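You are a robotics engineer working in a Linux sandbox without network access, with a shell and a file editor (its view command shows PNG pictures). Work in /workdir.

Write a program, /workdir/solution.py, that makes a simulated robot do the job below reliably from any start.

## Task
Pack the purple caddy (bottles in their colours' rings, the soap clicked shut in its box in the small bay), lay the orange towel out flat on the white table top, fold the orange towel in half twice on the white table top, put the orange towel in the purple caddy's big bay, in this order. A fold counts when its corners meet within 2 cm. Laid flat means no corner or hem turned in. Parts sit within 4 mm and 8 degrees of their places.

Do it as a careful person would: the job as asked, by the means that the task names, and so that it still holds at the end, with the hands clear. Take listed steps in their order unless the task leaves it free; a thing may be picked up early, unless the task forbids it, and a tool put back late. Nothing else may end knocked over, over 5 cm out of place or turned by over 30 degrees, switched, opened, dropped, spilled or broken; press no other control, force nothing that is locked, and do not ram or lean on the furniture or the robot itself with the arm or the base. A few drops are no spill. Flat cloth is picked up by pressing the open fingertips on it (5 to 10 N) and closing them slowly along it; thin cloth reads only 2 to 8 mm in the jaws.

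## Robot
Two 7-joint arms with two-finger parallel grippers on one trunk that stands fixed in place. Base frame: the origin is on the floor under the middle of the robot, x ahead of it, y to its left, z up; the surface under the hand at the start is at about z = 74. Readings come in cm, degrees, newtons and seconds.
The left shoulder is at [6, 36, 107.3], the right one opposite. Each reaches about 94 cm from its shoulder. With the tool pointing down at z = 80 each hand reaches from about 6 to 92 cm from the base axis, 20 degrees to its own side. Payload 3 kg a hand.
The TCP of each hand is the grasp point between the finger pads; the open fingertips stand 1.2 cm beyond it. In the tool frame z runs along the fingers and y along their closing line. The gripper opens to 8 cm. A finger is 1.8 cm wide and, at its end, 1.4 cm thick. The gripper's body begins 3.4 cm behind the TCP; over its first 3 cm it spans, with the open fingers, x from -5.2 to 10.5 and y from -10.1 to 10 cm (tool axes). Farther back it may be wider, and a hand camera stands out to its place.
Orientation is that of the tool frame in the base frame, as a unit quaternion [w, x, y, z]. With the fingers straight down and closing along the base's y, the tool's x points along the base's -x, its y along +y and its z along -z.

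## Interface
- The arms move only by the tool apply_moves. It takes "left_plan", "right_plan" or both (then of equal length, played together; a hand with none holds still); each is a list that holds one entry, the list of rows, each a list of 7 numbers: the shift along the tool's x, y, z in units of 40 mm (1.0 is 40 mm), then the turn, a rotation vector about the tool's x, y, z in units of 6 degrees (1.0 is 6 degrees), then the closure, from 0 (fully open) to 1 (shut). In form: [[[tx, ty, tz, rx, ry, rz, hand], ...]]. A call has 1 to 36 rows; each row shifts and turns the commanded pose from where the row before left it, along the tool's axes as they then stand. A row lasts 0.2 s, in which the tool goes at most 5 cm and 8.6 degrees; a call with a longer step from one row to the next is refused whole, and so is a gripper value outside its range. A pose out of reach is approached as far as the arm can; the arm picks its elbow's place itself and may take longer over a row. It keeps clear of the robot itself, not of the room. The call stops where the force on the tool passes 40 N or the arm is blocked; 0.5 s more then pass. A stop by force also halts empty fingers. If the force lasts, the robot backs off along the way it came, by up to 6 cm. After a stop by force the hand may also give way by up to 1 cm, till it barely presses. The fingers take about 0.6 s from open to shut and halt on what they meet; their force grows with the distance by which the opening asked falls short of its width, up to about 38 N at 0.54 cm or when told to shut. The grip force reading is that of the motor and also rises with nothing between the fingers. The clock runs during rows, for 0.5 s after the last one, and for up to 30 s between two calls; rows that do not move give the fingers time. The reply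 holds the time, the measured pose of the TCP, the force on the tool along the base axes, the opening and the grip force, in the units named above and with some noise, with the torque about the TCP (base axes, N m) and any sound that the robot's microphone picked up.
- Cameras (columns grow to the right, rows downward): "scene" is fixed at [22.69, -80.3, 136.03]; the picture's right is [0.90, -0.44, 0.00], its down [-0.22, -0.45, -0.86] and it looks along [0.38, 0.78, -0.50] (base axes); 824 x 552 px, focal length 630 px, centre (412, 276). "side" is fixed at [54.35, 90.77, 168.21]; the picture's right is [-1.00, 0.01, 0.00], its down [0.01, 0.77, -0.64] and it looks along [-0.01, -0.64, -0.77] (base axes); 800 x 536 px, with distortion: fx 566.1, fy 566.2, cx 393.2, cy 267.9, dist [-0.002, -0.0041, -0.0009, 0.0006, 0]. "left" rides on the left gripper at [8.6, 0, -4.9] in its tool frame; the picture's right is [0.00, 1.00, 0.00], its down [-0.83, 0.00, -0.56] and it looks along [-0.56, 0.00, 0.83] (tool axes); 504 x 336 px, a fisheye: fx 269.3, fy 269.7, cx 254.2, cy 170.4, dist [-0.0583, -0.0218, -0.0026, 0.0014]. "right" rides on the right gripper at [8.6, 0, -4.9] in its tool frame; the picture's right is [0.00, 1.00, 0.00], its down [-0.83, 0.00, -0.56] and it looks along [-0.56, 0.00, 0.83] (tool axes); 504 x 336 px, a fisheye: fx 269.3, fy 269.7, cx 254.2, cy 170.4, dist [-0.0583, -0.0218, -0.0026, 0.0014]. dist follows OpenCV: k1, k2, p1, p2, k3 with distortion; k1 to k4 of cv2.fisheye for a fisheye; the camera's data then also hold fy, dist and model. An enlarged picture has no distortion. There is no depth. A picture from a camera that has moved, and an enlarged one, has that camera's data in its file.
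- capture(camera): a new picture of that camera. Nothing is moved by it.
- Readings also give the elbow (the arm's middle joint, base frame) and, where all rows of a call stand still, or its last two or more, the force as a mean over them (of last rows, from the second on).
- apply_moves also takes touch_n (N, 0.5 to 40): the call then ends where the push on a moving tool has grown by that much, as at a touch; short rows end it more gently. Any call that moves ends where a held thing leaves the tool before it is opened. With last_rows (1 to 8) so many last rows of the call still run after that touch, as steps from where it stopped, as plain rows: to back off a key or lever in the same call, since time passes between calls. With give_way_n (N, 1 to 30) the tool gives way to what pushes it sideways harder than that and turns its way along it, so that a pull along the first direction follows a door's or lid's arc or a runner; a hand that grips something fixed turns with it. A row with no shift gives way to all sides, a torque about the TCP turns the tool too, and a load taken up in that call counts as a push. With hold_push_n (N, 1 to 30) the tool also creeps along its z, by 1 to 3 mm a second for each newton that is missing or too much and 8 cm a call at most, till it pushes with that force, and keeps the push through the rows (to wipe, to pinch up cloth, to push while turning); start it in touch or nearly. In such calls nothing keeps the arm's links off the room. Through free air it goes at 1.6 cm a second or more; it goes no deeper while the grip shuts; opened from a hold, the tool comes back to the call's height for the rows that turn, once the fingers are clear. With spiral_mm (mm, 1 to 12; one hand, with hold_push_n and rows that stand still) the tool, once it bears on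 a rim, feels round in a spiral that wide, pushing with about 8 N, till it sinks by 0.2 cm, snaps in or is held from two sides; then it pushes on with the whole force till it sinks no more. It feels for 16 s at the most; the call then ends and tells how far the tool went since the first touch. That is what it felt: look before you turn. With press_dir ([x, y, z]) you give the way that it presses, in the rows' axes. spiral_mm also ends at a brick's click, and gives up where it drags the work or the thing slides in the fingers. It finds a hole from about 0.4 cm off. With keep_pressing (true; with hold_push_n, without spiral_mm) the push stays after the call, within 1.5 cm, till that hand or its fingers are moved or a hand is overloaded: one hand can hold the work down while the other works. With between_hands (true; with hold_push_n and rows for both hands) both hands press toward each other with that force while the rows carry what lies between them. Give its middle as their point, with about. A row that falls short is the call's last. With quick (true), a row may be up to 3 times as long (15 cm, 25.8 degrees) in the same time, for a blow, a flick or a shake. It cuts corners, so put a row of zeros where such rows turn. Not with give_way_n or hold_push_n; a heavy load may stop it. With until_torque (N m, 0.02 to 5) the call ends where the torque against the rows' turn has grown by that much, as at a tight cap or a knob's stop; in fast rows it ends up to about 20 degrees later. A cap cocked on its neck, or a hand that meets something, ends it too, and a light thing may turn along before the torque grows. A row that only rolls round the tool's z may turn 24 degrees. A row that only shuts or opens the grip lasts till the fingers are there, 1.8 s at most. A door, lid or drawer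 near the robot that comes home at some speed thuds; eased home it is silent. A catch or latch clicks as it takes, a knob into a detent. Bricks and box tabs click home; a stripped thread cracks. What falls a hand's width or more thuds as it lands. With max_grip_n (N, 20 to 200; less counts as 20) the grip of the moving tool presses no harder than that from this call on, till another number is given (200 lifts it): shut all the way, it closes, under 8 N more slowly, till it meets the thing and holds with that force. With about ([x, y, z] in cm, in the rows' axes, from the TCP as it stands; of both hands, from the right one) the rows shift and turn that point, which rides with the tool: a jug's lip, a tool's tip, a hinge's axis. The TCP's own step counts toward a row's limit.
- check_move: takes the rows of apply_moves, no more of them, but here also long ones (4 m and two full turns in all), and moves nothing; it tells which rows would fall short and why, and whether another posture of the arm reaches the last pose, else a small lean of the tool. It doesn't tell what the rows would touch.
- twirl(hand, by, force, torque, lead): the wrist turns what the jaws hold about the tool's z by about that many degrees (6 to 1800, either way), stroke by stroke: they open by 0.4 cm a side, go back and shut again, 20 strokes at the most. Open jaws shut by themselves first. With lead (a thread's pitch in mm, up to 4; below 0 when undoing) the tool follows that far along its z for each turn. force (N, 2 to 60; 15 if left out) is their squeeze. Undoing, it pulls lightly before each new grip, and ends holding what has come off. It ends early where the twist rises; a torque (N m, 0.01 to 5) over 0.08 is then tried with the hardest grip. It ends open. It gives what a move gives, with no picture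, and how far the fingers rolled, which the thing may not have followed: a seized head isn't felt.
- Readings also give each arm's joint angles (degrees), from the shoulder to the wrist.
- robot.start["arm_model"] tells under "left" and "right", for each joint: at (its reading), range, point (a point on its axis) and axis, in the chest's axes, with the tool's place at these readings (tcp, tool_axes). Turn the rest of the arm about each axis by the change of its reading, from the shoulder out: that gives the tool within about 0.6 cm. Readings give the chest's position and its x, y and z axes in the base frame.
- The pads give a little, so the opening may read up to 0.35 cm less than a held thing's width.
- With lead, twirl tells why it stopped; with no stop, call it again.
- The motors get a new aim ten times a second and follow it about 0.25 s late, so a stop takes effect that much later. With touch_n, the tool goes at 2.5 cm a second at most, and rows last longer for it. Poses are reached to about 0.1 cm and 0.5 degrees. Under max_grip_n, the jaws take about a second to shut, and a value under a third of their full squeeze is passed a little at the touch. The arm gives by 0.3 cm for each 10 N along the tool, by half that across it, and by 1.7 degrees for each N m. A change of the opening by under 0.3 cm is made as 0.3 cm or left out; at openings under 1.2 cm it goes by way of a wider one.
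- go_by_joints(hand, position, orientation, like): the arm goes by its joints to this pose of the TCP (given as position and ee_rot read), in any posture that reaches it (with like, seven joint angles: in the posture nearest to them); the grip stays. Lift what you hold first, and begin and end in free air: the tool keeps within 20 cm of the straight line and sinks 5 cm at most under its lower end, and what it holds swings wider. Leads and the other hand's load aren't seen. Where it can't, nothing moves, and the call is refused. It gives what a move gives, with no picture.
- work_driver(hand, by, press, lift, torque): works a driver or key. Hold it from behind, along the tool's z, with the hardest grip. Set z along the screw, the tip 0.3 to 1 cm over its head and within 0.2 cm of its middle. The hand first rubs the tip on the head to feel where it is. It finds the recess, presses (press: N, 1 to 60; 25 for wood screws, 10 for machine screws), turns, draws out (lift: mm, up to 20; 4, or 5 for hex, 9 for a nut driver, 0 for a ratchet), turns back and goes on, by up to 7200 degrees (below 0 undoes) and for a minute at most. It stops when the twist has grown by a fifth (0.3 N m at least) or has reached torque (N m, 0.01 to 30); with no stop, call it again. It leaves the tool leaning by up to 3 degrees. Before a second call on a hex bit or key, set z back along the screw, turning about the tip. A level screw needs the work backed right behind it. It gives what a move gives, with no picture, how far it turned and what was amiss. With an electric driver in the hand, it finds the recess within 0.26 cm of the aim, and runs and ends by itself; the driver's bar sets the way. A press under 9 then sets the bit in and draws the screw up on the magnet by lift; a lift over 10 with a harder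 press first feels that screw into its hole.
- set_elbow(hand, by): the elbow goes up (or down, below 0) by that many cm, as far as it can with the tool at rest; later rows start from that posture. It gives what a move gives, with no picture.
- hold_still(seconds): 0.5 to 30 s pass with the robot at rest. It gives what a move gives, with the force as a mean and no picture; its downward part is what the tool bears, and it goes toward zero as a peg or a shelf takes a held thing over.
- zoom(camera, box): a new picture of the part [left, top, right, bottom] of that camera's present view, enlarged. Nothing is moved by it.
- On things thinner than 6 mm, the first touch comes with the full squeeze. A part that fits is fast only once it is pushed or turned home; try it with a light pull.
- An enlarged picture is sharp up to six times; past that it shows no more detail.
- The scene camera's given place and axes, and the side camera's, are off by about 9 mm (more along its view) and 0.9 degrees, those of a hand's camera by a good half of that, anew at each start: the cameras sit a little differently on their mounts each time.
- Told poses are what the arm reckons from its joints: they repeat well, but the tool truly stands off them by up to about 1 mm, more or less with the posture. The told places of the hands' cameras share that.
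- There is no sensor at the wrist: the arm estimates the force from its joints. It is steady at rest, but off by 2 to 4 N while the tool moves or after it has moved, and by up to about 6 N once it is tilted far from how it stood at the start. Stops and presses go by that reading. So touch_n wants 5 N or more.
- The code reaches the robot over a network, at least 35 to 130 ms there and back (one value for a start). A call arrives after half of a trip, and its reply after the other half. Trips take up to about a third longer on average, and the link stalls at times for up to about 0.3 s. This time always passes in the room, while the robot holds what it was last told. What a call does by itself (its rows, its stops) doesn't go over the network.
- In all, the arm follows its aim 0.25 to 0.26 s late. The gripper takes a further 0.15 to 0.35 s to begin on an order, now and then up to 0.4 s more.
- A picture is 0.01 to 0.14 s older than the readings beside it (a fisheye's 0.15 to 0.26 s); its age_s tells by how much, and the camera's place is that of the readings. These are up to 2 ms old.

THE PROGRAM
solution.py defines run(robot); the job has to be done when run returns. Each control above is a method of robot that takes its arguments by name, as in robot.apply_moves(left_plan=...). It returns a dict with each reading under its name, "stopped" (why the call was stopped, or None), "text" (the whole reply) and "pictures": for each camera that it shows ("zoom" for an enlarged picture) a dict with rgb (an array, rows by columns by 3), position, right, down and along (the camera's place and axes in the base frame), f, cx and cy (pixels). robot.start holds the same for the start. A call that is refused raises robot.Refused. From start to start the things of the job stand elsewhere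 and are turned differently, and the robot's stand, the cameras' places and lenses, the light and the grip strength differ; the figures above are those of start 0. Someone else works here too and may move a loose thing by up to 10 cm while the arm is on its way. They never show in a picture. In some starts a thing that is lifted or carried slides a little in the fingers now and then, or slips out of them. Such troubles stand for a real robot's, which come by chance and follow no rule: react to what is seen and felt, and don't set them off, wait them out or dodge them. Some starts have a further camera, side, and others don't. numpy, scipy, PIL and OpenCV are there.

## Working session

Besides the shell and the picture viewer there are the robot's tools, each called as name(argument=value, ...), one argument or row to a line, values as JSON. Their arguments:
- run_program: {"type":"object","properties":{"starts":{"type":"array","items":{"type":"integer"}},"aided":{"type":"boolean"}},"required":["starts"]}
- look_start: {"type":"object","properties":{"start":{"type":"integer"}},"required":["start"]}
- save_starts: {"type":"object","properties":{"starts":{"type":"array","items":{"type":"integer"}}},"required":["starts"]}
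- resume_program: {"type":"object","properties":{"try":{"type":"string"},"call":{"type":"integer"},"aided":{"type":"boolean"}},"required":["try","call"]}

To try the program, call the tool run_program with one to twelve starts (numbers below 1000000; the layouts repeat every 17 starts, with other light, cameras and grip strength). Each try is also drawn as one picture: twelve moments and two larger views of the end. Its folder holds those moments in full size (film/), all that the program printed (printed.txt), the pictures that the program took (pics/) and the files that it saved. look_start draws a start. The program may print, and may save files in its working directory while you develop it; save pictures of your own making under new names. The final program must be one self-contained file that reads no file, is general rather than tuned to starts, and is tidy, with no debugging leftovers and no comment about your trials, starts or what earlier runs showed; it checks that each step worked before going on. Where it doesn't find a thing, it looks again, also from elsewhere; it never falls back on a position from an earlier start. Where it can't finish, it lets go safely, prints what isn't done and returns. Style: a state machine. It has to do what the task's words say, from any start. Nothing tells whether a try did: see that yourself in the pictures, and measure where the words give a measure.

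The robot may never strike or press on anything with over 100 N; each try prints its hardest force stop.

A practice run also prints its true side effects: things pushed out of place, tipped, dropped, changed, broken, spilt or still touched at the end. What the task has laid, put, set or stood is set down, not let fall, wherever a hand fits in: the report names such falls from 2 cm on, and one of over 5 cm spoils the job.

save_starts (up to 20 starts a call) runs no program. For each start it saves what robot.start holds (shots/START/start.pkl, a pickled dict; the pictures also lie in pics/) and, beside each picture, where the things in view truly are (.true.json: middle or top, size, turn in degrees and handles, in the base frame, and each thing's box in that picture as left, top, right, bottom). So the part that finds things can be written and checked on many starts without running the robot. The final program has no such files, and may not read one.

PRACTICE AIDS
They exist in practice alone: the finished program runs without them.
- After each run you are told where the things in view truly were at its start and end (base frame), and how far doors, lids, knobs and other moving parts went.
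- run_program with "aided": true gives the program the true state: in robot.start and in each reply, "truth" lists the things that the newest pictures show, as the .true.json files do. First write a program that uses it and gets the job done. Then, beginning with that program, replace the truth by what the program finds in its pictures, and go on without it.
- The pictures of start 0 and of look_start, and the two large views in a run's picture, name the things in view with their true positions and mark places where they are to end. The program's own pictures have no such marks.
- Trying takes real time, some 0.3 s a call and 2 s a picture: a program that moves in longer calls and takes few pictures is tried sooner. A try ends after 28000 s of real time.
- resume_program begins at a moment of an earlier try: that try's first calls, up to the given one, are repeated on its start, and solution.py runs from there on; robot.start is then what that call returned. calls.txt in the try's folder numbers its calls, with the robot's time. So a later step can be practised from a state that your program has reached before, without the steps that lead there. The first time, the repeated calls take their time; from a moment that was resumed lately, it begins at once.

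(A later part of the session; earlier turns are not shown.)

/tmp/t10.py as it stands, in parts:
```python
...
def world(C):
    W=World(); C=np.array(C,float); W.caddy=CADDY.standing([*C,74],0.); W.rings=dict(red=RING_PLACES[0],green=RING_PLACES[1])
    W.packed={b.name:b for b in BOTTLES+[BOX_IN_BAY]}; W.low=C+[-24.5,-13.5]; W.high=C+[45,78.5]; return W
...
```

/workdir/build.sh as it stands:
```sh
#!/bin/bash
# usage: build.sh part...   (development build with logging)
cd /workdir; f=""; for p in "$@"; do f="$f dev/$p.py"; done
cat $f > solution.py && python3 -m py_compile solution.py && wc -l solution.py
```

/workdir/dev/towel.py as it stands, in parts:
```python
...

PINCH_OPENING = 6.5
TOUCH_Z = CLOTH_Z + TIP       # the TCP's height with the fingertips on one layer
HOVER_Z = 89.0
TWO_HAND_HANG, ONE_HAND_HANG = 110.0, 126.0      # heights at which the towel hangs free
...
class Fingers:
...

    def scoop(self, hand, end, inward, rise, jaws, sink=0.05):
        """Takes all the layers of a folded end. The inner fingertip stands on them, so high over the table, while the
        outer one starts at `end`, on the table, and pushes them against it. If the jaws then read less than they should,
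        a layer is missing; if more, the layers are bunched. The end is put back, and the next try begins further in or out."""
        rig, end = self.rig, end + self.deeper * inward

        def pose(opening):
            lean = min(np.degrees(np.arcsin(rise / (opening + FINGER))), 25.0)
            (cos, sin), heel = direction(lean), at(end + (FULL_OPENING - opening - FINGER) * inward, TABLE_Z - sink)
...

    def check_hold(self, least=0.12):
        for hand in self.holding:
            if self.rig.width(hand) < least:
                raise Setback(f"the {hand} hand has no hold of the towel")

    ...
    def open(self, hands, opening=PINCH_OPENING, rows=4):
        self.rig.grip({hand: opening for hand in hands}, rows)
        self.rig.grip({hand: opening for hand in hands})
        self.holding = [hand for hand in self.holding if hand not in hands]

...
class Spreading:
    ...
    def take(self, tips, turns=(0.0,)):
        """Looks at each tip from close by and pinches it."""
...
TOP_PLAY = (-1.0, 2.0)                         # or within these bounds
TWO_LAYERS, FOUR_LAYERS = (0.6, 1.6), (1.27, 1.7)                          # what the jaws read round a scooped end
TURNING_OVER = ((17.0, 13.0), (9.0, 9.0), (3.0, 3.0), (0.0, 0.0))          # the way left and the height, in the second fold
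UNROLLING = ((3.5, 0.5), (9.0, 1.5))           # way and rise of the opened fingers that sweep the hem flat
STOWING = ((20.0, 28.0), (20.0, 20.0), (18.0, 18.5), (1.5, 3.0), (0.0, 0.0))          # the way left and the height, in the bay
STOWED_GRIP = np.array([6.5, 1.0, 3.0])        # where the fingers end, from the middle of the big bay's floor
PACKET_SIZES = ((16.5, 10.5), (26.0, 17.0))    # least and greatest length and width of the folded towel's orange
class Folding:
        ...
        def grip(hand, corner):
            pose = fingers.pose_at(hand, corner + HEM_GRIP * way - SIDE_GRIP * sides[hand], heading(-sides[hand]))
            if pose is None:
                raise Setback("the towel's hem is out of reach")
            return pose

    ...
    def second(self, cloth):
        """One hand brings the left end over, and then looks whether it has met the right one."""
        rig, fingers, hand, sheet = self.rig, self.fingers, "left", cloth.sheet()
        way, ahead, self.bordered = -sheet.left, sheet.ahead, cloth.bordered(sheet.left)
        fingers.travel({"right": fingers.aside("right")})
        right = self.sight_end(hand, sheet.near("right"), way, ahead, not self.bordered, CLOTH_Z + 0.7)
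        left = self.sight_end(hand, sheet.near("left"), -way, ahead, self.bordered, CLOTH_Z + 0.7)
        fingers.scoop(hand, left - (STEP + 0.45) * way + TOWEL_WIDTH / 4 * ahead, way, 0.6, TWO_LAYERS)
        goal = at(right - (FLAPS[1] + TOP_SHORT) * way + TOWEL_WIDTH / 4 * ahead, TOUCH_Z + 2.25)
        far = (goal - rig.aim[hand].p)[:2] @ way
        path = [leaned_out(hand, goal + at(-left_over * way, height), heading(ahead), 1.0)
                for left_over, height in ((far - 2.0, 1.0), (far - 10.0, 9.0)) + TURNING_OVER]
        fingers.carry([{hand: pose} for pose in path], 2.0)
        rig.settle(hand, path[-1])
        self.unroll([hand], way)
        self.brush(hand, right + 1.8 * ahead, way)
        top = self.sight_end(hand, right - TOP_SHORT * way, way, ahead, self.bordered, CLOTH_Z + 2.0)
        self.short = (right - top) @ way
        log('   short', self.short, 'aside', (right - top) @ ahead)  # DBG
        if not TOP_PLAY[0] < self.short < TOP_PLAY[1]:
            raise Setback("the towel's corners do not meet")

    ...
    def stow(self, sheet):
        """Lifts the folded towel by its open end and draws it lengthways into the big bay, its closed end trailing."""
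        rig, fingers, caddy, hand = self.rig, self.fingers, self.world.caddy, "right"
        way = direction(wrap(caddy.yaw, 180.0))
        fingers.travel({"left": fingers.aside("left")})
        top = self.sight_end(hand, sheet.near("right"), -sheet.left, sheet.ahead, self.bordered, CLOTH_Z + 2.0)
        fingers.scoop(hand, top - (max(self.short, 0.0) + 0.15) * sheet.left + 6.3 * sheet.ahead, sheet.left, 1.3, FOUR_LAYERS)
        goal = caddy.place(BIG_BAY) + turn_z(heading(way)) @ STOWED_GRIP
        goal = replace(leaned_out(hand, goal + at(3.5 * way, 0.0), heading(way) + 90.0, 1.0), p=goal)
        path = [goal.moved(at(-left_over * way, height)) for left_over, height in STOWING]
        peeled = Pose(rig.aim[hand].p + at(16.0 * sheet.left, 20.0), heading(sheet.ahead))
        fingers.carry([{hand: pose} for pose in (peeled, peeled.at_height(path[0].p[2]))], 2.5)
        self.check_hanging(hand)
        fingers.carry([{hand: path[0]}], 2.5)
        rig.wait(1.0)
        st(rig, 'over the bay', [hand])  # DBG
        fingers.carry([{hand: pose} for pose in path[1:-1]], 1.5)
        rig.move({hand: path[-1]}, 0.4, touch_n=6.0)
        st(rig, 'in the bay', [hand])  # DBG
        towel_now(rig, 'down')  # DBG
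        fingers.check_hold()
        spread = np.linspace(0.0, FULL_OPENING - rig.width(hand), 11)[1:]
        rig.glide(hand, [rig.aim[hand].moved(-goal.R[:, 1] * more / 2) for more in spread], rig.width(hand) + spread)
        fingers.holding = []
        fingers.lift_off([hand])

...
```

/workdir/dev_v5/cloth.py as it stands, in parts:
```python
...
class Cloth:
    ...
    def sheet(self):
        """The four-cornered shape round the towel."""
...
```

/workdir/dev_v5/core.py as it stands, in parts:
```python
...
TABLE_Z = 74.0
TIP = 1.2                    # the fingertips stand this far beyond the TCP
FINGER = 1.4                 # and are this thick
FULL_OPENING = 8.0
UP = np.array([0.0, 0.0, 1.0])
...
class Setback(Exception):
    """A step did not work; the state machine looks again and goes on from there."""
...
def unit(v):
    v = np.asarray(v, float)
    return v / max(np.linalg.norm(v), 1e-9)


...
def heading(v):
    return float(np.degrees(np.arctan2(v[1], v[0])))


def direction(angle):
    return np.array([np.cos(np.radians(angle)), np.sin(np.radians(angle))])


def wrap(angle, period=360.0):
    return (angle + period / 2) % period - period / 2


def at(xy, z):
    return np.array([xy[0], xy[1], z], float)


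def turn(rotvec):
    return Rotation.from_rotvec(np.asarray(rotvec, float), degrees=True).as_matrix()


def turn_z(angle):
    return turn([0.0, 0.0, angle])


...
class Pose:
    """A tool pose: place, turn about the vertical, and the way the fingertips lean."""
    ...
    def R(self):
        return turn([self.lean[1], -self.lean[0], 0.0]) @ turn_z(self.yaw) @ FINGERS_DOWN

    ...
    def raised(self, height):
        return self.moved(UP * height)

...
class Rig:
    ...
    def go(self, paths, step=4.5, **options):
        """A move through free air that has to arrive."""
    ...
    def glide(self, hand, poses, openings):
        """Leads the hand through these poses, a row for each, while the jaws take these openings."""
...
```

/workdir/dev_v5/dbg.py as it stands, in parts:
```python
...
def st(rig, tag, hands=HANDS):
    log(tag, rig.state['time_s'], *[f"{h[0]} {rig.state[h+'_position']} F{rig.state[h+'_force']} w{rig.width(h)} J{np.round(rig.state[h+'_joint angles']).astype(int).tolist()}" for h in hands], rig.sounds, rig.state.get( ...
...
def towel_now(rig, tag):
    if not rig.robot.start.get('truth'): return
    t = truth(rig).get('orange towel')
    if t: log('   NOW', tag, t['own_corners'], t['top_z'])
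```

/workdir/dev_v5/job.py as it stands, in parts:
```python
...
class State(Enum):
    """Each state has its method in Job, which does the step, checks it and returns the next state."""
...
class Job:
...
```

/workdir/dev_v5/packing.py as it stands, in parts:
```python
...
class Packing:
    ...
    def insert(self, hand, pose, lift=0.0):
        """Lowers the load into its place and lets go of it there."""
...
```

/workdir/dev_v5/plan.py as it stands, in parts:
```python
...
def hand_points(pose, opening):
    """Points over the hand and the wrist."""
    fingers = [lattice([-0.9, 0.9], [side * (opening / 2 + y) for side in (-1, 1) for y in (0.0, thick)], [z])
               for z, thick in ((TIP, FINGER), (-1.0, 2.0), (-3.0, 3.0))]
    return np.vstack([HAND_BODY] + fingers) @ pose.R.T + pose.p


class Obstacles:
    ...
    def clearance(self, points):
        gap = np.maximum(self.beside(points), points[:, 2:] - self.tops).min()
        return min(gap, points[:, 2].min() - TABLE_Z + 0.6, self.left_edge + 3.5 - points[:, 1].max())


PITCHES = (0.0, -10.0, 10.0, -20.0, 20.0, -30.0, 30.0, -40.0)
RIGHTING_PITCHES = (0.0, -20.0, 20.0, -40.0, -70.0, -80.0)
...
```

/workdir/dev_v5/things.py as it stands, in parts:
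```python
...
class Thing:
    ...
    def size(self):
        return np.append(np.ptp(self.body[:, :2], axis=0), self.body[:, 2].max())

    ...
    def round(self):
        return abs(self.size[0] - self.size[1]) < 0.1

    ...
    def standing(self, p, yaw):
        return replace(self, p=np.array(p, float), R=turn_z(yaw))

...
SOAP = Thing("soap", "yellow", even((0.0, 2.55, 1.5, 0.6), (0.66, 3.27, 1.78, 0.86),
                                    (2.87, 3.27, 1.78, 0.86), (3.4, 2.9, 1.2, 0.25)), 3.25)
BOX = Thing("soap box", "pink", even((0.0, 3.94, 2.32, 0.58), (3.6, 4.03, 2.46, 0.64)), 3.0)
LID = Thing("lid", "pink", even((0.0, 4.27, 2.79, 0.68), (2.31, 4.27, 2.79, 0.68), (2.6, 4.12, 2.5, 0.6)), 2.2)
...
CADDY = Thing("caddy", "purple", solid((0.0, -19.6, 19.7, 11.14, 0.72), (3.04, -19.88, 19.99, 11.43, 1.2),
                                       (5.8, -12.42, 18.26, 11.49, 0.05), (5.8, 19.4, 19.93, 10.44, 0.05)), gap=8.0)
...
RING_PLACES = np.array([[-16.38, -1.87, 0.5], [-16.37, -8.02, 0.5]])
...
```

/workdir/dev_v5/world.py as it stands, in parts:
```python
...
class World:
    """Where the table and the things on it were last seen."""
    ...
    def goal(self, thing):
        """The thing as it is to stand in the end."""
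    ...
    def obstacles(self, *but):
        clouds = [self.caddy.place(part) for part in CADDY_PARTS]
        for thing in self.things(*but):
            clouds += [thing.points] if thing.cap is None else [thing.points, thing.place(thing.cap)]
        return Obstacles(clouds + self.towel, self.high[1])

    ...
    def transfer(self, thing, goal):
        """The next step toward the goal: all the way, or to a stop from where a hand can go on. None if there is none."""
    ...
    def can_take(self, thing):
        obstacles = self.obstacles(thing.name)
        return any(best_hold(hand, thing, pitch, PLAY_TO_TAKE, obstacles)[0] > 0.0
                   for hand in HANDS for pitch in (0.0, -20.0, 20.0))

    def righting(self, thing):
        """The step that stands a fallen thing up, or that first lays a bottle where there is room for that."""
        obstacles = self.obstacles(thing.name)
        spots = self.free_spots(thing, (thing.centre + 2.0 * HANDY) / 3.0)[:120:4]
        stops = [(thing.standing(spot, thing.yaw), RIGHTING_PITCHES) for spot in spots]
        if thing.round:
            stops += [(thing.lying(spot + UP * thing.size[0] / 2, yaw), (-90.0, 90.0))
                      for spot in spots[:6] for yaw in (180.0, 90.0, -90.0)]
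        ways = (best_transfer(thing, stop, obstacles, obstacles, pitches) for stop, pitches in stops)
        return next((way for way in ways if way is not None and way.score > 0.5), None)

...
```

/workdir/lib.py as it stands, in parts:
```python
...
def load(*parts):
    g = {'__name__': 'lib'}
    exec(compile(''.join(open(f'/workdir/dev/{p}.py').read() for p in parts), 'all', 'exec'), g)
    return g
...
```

```bash
cd /workdir; python3 f2.py 118; grep -h "CYCLE\|FINAL\|pinched\|hanging 1\|^\[....\] pressed" runs/125_start10/log.txt runs/124_start10/log.txt | cut -c1-230
```

```text
fold 2: D from bottom, top corner; sight error; jaws; landing of (was top, was bottom); short; spread
118_start101 D 5.22 4.62  err 1.01 B w 1.7 
118_start101 D 5.28 4.78  err 0.59 B w 0.81 0.84 lands 7.5 7.1 short 0.16 spread 0.4
118_start101 D 5.65 5.05  err 0.91 B w 1.67
118_start99  D 6.52 5.82  err 0.49 B w 0.9  0.9  lands 7.5 6.7 short 0.91 spread 1.0
118_start104 D 6.69 6.19  err 0.22 B w 1.56 1.22 lands 7.1 6.2 short 0.95 spread 1.5
118_start94  D 6.69 5.99  err 0.53 B w 0.93 0.9  lands 7.1 6.4 short 0.9 spread 1.0
118_start98  D 6.70 6.10  err 0.38 B w 0.97 0.94 lands 7.4 6.5 short 0.89 spread 1.6
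118_start99  D 6.74 6.04  err 0.37 B w 0.87 0.83 lands 6.7 4.9 short 2.1 spread 2.2
118_start97  D 6.86 6.26  err 0.20 B w 0.87 0.84 lands 6.4 4.6 short 2.68 spread 2.2
118_start97  D 6.86 6.16  err 0.30 - w 0.87 0.87 lands 7.3 6.8 short 0.88 spread 0.5
118_start101 D 6.87 5.97  err 0.54 B w 1.73
118_start99  D 6.89 5.99  err 0.42 B w 0.87 0.84 lands 6.7 4.8 short 2.49 spread 2.4
118_start210 D 6.91 6.01  err 0.48 B w 0.84 0.84 lands 6.9 6.3 short 0.92 spread 1.0
118_start95  D 6.91 5.91  err 0.39 - w 0.92 0.88 lands 7.3 6.6 short 1.01 spread 0.9
118_start96  D 6.94 6.04  err 0.52 B w 0.95 0.89 lands 7.1 5.8 short 1.3 spread 1.5
118_start98  D 6.95 6.15  err 0.42 - w 0.81 0.81 lands 6.2 4.6 short 2.5 spread 2.3
118_start102 D 7.01 5.91  err 0.40 B w 0.84 0.84 lands 7.2 6.5 short 0.96 spread 1.1
118_start95  D 7.09 6.19  err 0.24 B w 0.88 0.86 lands 6.7 5.0 short 2.34 spread 2.3
118_start98  D 7.14 6.04  err 0.51 B w 0.87 0.83 lands 6.3 5.2 short 2.1 spread 1.9
118_start105 D 7.19 6.29  err 0.34 - w 1.25 1.25 lands 6.7 6.2 short 0.87 spread 0.7
stow: D from each layer (bottom up); sight error of top; jaws; final spread
118_start101 D [2.8 2.3 5.4 5.1] err 1.70 B w 1.81 was 3.1
118_start101 D [3.1 2.6 5.4 5. ] err 1.83 B w 1.46 was 2.9 1.19 spread 3.4 [[-2.8, -1.9], [-0.7, -0.2], [-0.8, -1.2]]
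118_start104 D [3.2 7.1 6.9 5.9] err 0.65 B w 1.58 was 3.9 1.39 spread 1.3 [[0.5, -0.2], [0.6, -1.1], [0.4, -1.2]]
118_start101 D [3.5 2.7 5.8 5.6] err 1.48 B w 1.81 was 3.2
118_start101 D [3.7 5.7 3.4 5.9] err 1.76 B w 1.73 was 2.5
118_start105 D [5.1 6.1 5.8 5.4] err 0.51 - w 1.38 was 2.0 1.2  spread 1.4 [[1.2, 0.3], [0.3, -0.5], [0.1, -0.6]]
118_start105 D [6.8 7.  6.9 6.3] err -0.01 - w 1.72 was 0.8
118_start102 D [6.9 7.5 7.2 6.4] err 0.50 B w 1.29 was 1.1 1.06 spread 2.4 [[1.2, 2.1], [0.7, 0.5], [0.3, 0.6]]
118_start94  D [7.  7.  6.8 6.2] err 0.17 B w 1.5  was 0.9 1.35 spread 2.6 [[0.0, 1.0], [-0.1, 0.1], [-2.0, -0.6]]
118_start96  D [7.1 7.3 7.1 5.8] err 0.17 B w 1.51 was 1.5 1.4  spread 2.3 [[0.4, 0.0], [0.6, -0.9], [-1.2, -1.7]]
118_start97  D [7.1 7.1 7.2 6.6] err -0.05 - w 1.33 was 0.7 1.18 spread 2.6 [[-1.0, -1.3], [0.1, -1.7], [-0.2, -2.6]]
118_start95  D [7.5 7.6 7.4 6.6] err 0.03 - w 1.32 was 1.0 1.14 spread 18.2 [[13.1, -12.2], [13.0, -12.7], [12.1, -13.3]]
118_start99  D [7.6 7.8 7.6 6.7] err 0.23 B w 1.53 was 1.1 1.34 spread 2.2 [[0.7, -0.2], [2.2, 0.1], [2.2, 0.3]]
118_start210 D [7.8 7.7 7.5 6.9] err -0.02 B w 1.45 was 0.9 0.99 spread 10.3 [[9.8, 3.3], [9.7, 0.9], [10.1, -0.3]]
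118_start104 D [7.8 7.9 7.5 6.5] err 0.15 B w 1.75 was 1.5
118_start101 D [7.9 8.1 8.2 7.8] err 0.39 B w 1.84 was 0.4
[   8] CYCLE {'end': 'open', 'z': 76.6, 'rise': 1.15, 'sink': 0.3, 'across': 4.5} rel [[-0.4, -0.4], [-1.0, -0.3], [-0.6, 0.0]] spread 1.04
[  15] pressed [ 52.72904349 -24.39308404  75.55162413] 712.5 r [52.8, -24.42, 76.09] F[-0.7, -0.9, 13.2] w7.96 J[7, 27, 7, 139, 15, 13, -3]  None
[  28] pinched 718.5 r [52.81, -21.54, 76.0] F[-1.3, -1.6, 9.1] w1.52 J[-22, 34, 34, 137, 31, 13, -24]  None
[  93] CYCLE {'end': 'open', 'z': 76.6, 'rise': 1.15, 'sink': 0.3, 'across': 4.5} rel [[-0.5, -0.4], [-1.2, -0.1], [-1.0, 0.2]] spread 1.2
[ 101] pressed [ 52.74576905 -20.46723965  75.55162413] 761.1 r [52.77, -20.46, 75.88] F[-1.8, 0.7, 7.3] w8.0 J[1, 29, 14, 137, 1, 13, 8]  None
[ 114] pinched 767.2 r [52.65, -17.58, 75.98] F[0.0, -1.5, 6.6] w1.33 J[-25, 38, 39, 137, 11, 10, -8]  None
[ 193] FINAL rel [[-0.3, 0.0], [-0.9, 0.2], [-0.6, 0.2]] spread 0.92
[   5] CYCLE {'end': 'closed', 'z': 75.9, 'overlap': 1.2, 'across': 3.8} rel [[-0.4, -0.4], [-1.0, -0.3], [-0.6, 0.0]] spread 1.04
[  14] pressed 714.3 r [50.65, -10.44, 76.37] F[-2.3, 0.9, 11.6] w7.96 J[29, 29, 0, 132, -2, 19, 30]  None
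[  24] pinched 720.2 r [50.85, -13.44, 76.55] F[0.2, 3.2, 11.7] w1.72 J[25, 28, 1, 135, -2, 17, 26]  None
[  70] FINAL rel [[0.7, -1.5], [-0.4, -1.3], [0.0, 0.0]] spread 1.66
```

```bash
cd /workdir; cp -r dev dev_v6; python3 - <<'E'
import re
p='dev/towel.py'; s=open(p).read()
old=s[s.index('    def scoop(self, hand, end'):s.index('    def check_hold(self')]
new='''    def scoop(self, hand, end, inward, rise, least):
        """Takes all the layers of a folded end. The inner fingertip stands on them, so high over the table, while the
        outer one starts at `end`, on the table, and pushes them against it. If the jaws then read less than they should,
        a layer is missing: the end is put back, and the next try begins further in."""
        rig, end = self.rig, end + self.deeper * inward

        def pose(opening):
            lean = min(np.degrees(np.arcsin(rise / (opening + FINGER))), 25.0)
            (cos, sin), heel = direction(lean), at(end + (FULL_OPENING - opening - FINGER) * inward, TABLE_Z - SCOOP_SINK)
            return Pose(heel + (opening / 2 + FINGER) * at(cos * inward, sin) - TIP * at(sin * inward, -cos),
                        wrap(heading(inward) + 90.0, 180.0), lean * inward)
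        openings = np.linspace(FULL_OPENING, least + 0.1, 17)
        poses = [pose(opening) for opening in openings]
        if self.world.obstacles().clearance(np.vstack([hand_points(pose, 1.0) for pose in poses])) < 0.0:
            raise Setback("there is no room at the towel's end")
        rig.opening[hand] = FULL_OPENING
        rig.go({hand: poses[0].raised(3.0)})
        rig.go({hand: poses[0]}, 0.4)
        st(rig, f'pressed {poses[0].p}', [hand])  # DBG
        towel_now(rig, 'before')  # DBG
        self.holding.append(hand)
        rig.glide(hand, poses[1:], openings[1:])
        rig.grip({hand: 0.0})
        st(rig, 'pinched', [hand])  # DBG
        width = rig.width(hand)
        if width < least:
            rig.glide(hand, poses[::-1], openings[::-1])
            self.holding, self.deeper = [], (self.deeper + 0.35) % 1.0
            raise Setback(f"the jaws read only {width:.2f} cm round the towel's end")
        self.deeper = 0.0

'''
s=s.replace(old,new)
s=s.replace("PINCH_OPENING = 6.5\n","PINCH_OPENING = 6.5\nSCOOP_SINK = 0.3              # a scoop is aimed this far under the table top, so that both fingertips bear firmly\n")
s=s.replace("TWO_LAYERS, FOUR_LAYERS = (0.6, 1.6), (1.27, 1.7)                          # what the jaws read round a scooped end","TWO_LAYERS, FOUR_LAYERS = 0.6, 1.15            # the least that the jaws read round a scooped end")
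s=s.replace("way, 0.6, TWO_LAYERS)","way, 0.5, TWO_LAYERS)")
s=s.replace("(max(self.short, 0.0) + 0.15) * sheet.left + 6.3 * sheet.ahead, sheet.left, 1.3, FOUR_LAYERS)","(max(self.short, 0.0) + 0.5) * sheet.left + 4.5 * sheet.ahead, sheet.left, 1.15, FOUR_LAYERS)")
s=s.replace("STOWING = ((20.0, 28.0), (20.0, 20.0), (18.0, 18.5), (1.5, 3.0), (0.0, 0.0))","STOWING = ((18.5, 28.0), (18.5, 20.0), (16.5, 18.5), (1.5, 3.0), (0.0, 0.0))")
s=s.replace("STOWED_GRIP = np.array([6.5, 1.0, 3.0])","STOWED_GRIP = np.array([5.0, -1.5, 3.0])")
open(p,'w').write(s)
p='dev/world.py'; s=open(p).read()
s=s.replace("stops = [(thing.standing(spot, thing.yaw), RIGHTING_PITCHES) for spot in spots]","stops = [(thing.standing(spot, thing.yaw), RIGHTING_PITCHES if thing.round else PITCHES) for spot in spots]")
open(p,'w').write(s)
E
grep -n "STOWED_GRIP" dev/towel.py; cat lib.py; grep -h "^\[....\] stowed\|   stowed" runs/118_*/log.txt | cut -c1-120
```

```text
407:STOWED_GRIP = np.array([5.0, -1.5, 3.0])        # where the fingers end, from the middle of the big bay's floor
516:        goal = caddy.place(BIG_BAY) + turn_z(heading(way)) @ STOWED_GRIP
import json, glob, pickle, numpy as np
from PIL import Image
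def load(*parts):
    g = {'__name__': 'lib'}
    exec(compile(''.join(open(f'/workdir/dev/{p}.py').read() for p in parts), 'all', 'exec'), g)
    return g
def pic(path):
    p = json.load(open(path[:-4] + '.json')); p['rgb'] = np.array(Image.open(path).convert('RGB')); return p
def things(i):
    T = {}
    for f in glob.glob(f'/workdir/shots/{i}/pics/*.true.json'):
        for t in json.load(open(f))['things']: T[t['name']] = t
    return T
[1896]    stowed [[-10.37, -6.11], [9.66, 8.14]] [20.02, 14.26] 0.23
[1885]    stowed [[-10.74, -5.47], [9.64, 8.9]] [20.38, 14.38] 0.24
[1443]    stowed [[-10.73, -5.91], [9.67, 8.51]] [20.41, 14.41] 0.24
[1478]    stowed [[-8.54, -5.72], [12.27, 8.07]] [20.81, 13.78] 0.25
[1037]    stowed [[-9.94, -5.7], [10.27, 8.09]] [20.21, 13.79] 0.23
[1176]    stowed [[-9.73, -5.55], [11.46, 10.24]] [21.19, 15.79] 0.24
[2216]    stowed [[-7.04, -5.79], [13.55, 8.06]] [20.59, 13.85] 0.24
[1939]    stowed [[-9.03, -6.3], [12.17, 8.11]] [21.2, 14.41] 0.22
[3515]    stowed [[-8.3, -5.31], [12.27, 9.25]] [20.57, 14.56] 0.23
[2791]    stowed [[-8.14, -5.77], [11.07, 8.65]] [19.21, 14.42] 0.23
```

```bash
cd /workdir; sed -i 's/STOWED_GRIP = np.array(\[5.0, -1.5, 3.0\])        #/STOWED_GRIP = np.array([5.0, -2.0, 3.0])       #/' dev/towel.py; cat > /tmp/t_right.py <<'E'
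import sys; sys.path.insert(0,'/workdir')
import lib, numpy as np, time
g=lib.load('core','view','things','plan','world','hands','survey','packing','cloth','towel','dbg','job'); globals().update({k:v for k,v in g.items() if not k.startswith('__')})
def tilt(make, centre, axis, yaw):
    axis=unit(axis); r=np.cross(UP,axis); R=turn(unit(r)*np.degrees(np.arccos(axis[2])))@turn_z(yaw)
    return replace(make,R=R,p=np.array(centre)-R[:,2]*make.size[2]/2)
w=World(); w.caddy=CADDY.standing([48,-40,74],0); w.rings={'red':RING_PLACES[1],'green':RING_PLACES[0]}
w.low,w.high=np.array([23.5,-53.5]),np.array([93,38.5])
w.loose={BOX.name:BOX.standing([50.9,28.9,74],-12), LID.name:LID.standing([60,17,74],70)}
for name,make,c,a,yaw in (('rim',SOAP,[57.84,25.77,77.25],[.56,-.07,.83],-10),('side',SOAP,[58,8,75.8],[0,1,0.01],0),('end',SOAP,[58,8,77.3],[1,0,0.01],0),
    ('in box tilted',SOAP,[52,28.7,77.6],[.4,-.1,.9],-12),('across rim',SOAP,[51,29,79.3],[0,0.01,1],70),('long rim',SOAP,[51,24.6,76.5],[0,-.6,.8],-12),
    ('lid on rim',LID,[56.5,27.5,76.8],[.45,-.1,.88],-12),('lid upside down',LID,[58,8,75.3],[0.01,0,-1],0),('box on side',BOX,[58,8,76.4],[0,1,0.01],0)):
    t=tilt(make,c,a,yaw); old=dict(w.loose); w.loose[make.name]=t
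    t0=time.time(); p=w.transfer(t,w.goal(t))
    print(name, p and (p.hand,np.round(p.take.p,1),np.round(p.take.lean),round(p.take.yaw),np.round(p.put.p,1),np.round(p.put.lean),round(p.score,2)), 'can take',w.can_take(t), round(time.time()-t0,1))
    w.loose=old
E
python3 /tmp/t_right.py
```

```text
rim ('left', array([58.7, 25.7, 78.5]), array([-4., -1.]), -10, array([50.5,  6.5, 77.2]), array([29., -6.]), np.float64(4.82)) can take True 0.1
side None can take False 0.1
end None can take False 0.2
in box tilted None can take False 0.4
across rim ('left', array([51. , 29. , 80.8]), array([ 0., -1.]), -110, array([50.9, 28.9, 78.4]), array([0., 0.]), np.float64(5.31)) can take True 0.0
long rim None can take False 0.1
lid on rim ('left', array([56.9, 27.4, 77.6]), array([-27.,   6.]), -12, array([50.5,  9.5, 76.2]), array([0., 0.]), np.float64(5.3)) can take True 0.0
lid upside down None can take False 0.0
box on side None can take False 0.0
```

```bash
cd /workdir; cat > dev/x_quick.py <<'E'

TOP_PLAY = (-3.0, 4.0)
_spread = Job.spread
def _quick(self):
    if _time.time() - _T0 > 1750 and not self.fingers.holding: return State.END
    if _time.time() - _T0 > 2000: return State.GIVE_UP
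    return _spread(self)
Job.spread = _quick
E
./build.sh core view things plan world hands survey packing cloth towel dbg job x_quick
```

```text
2522 solution.py
```

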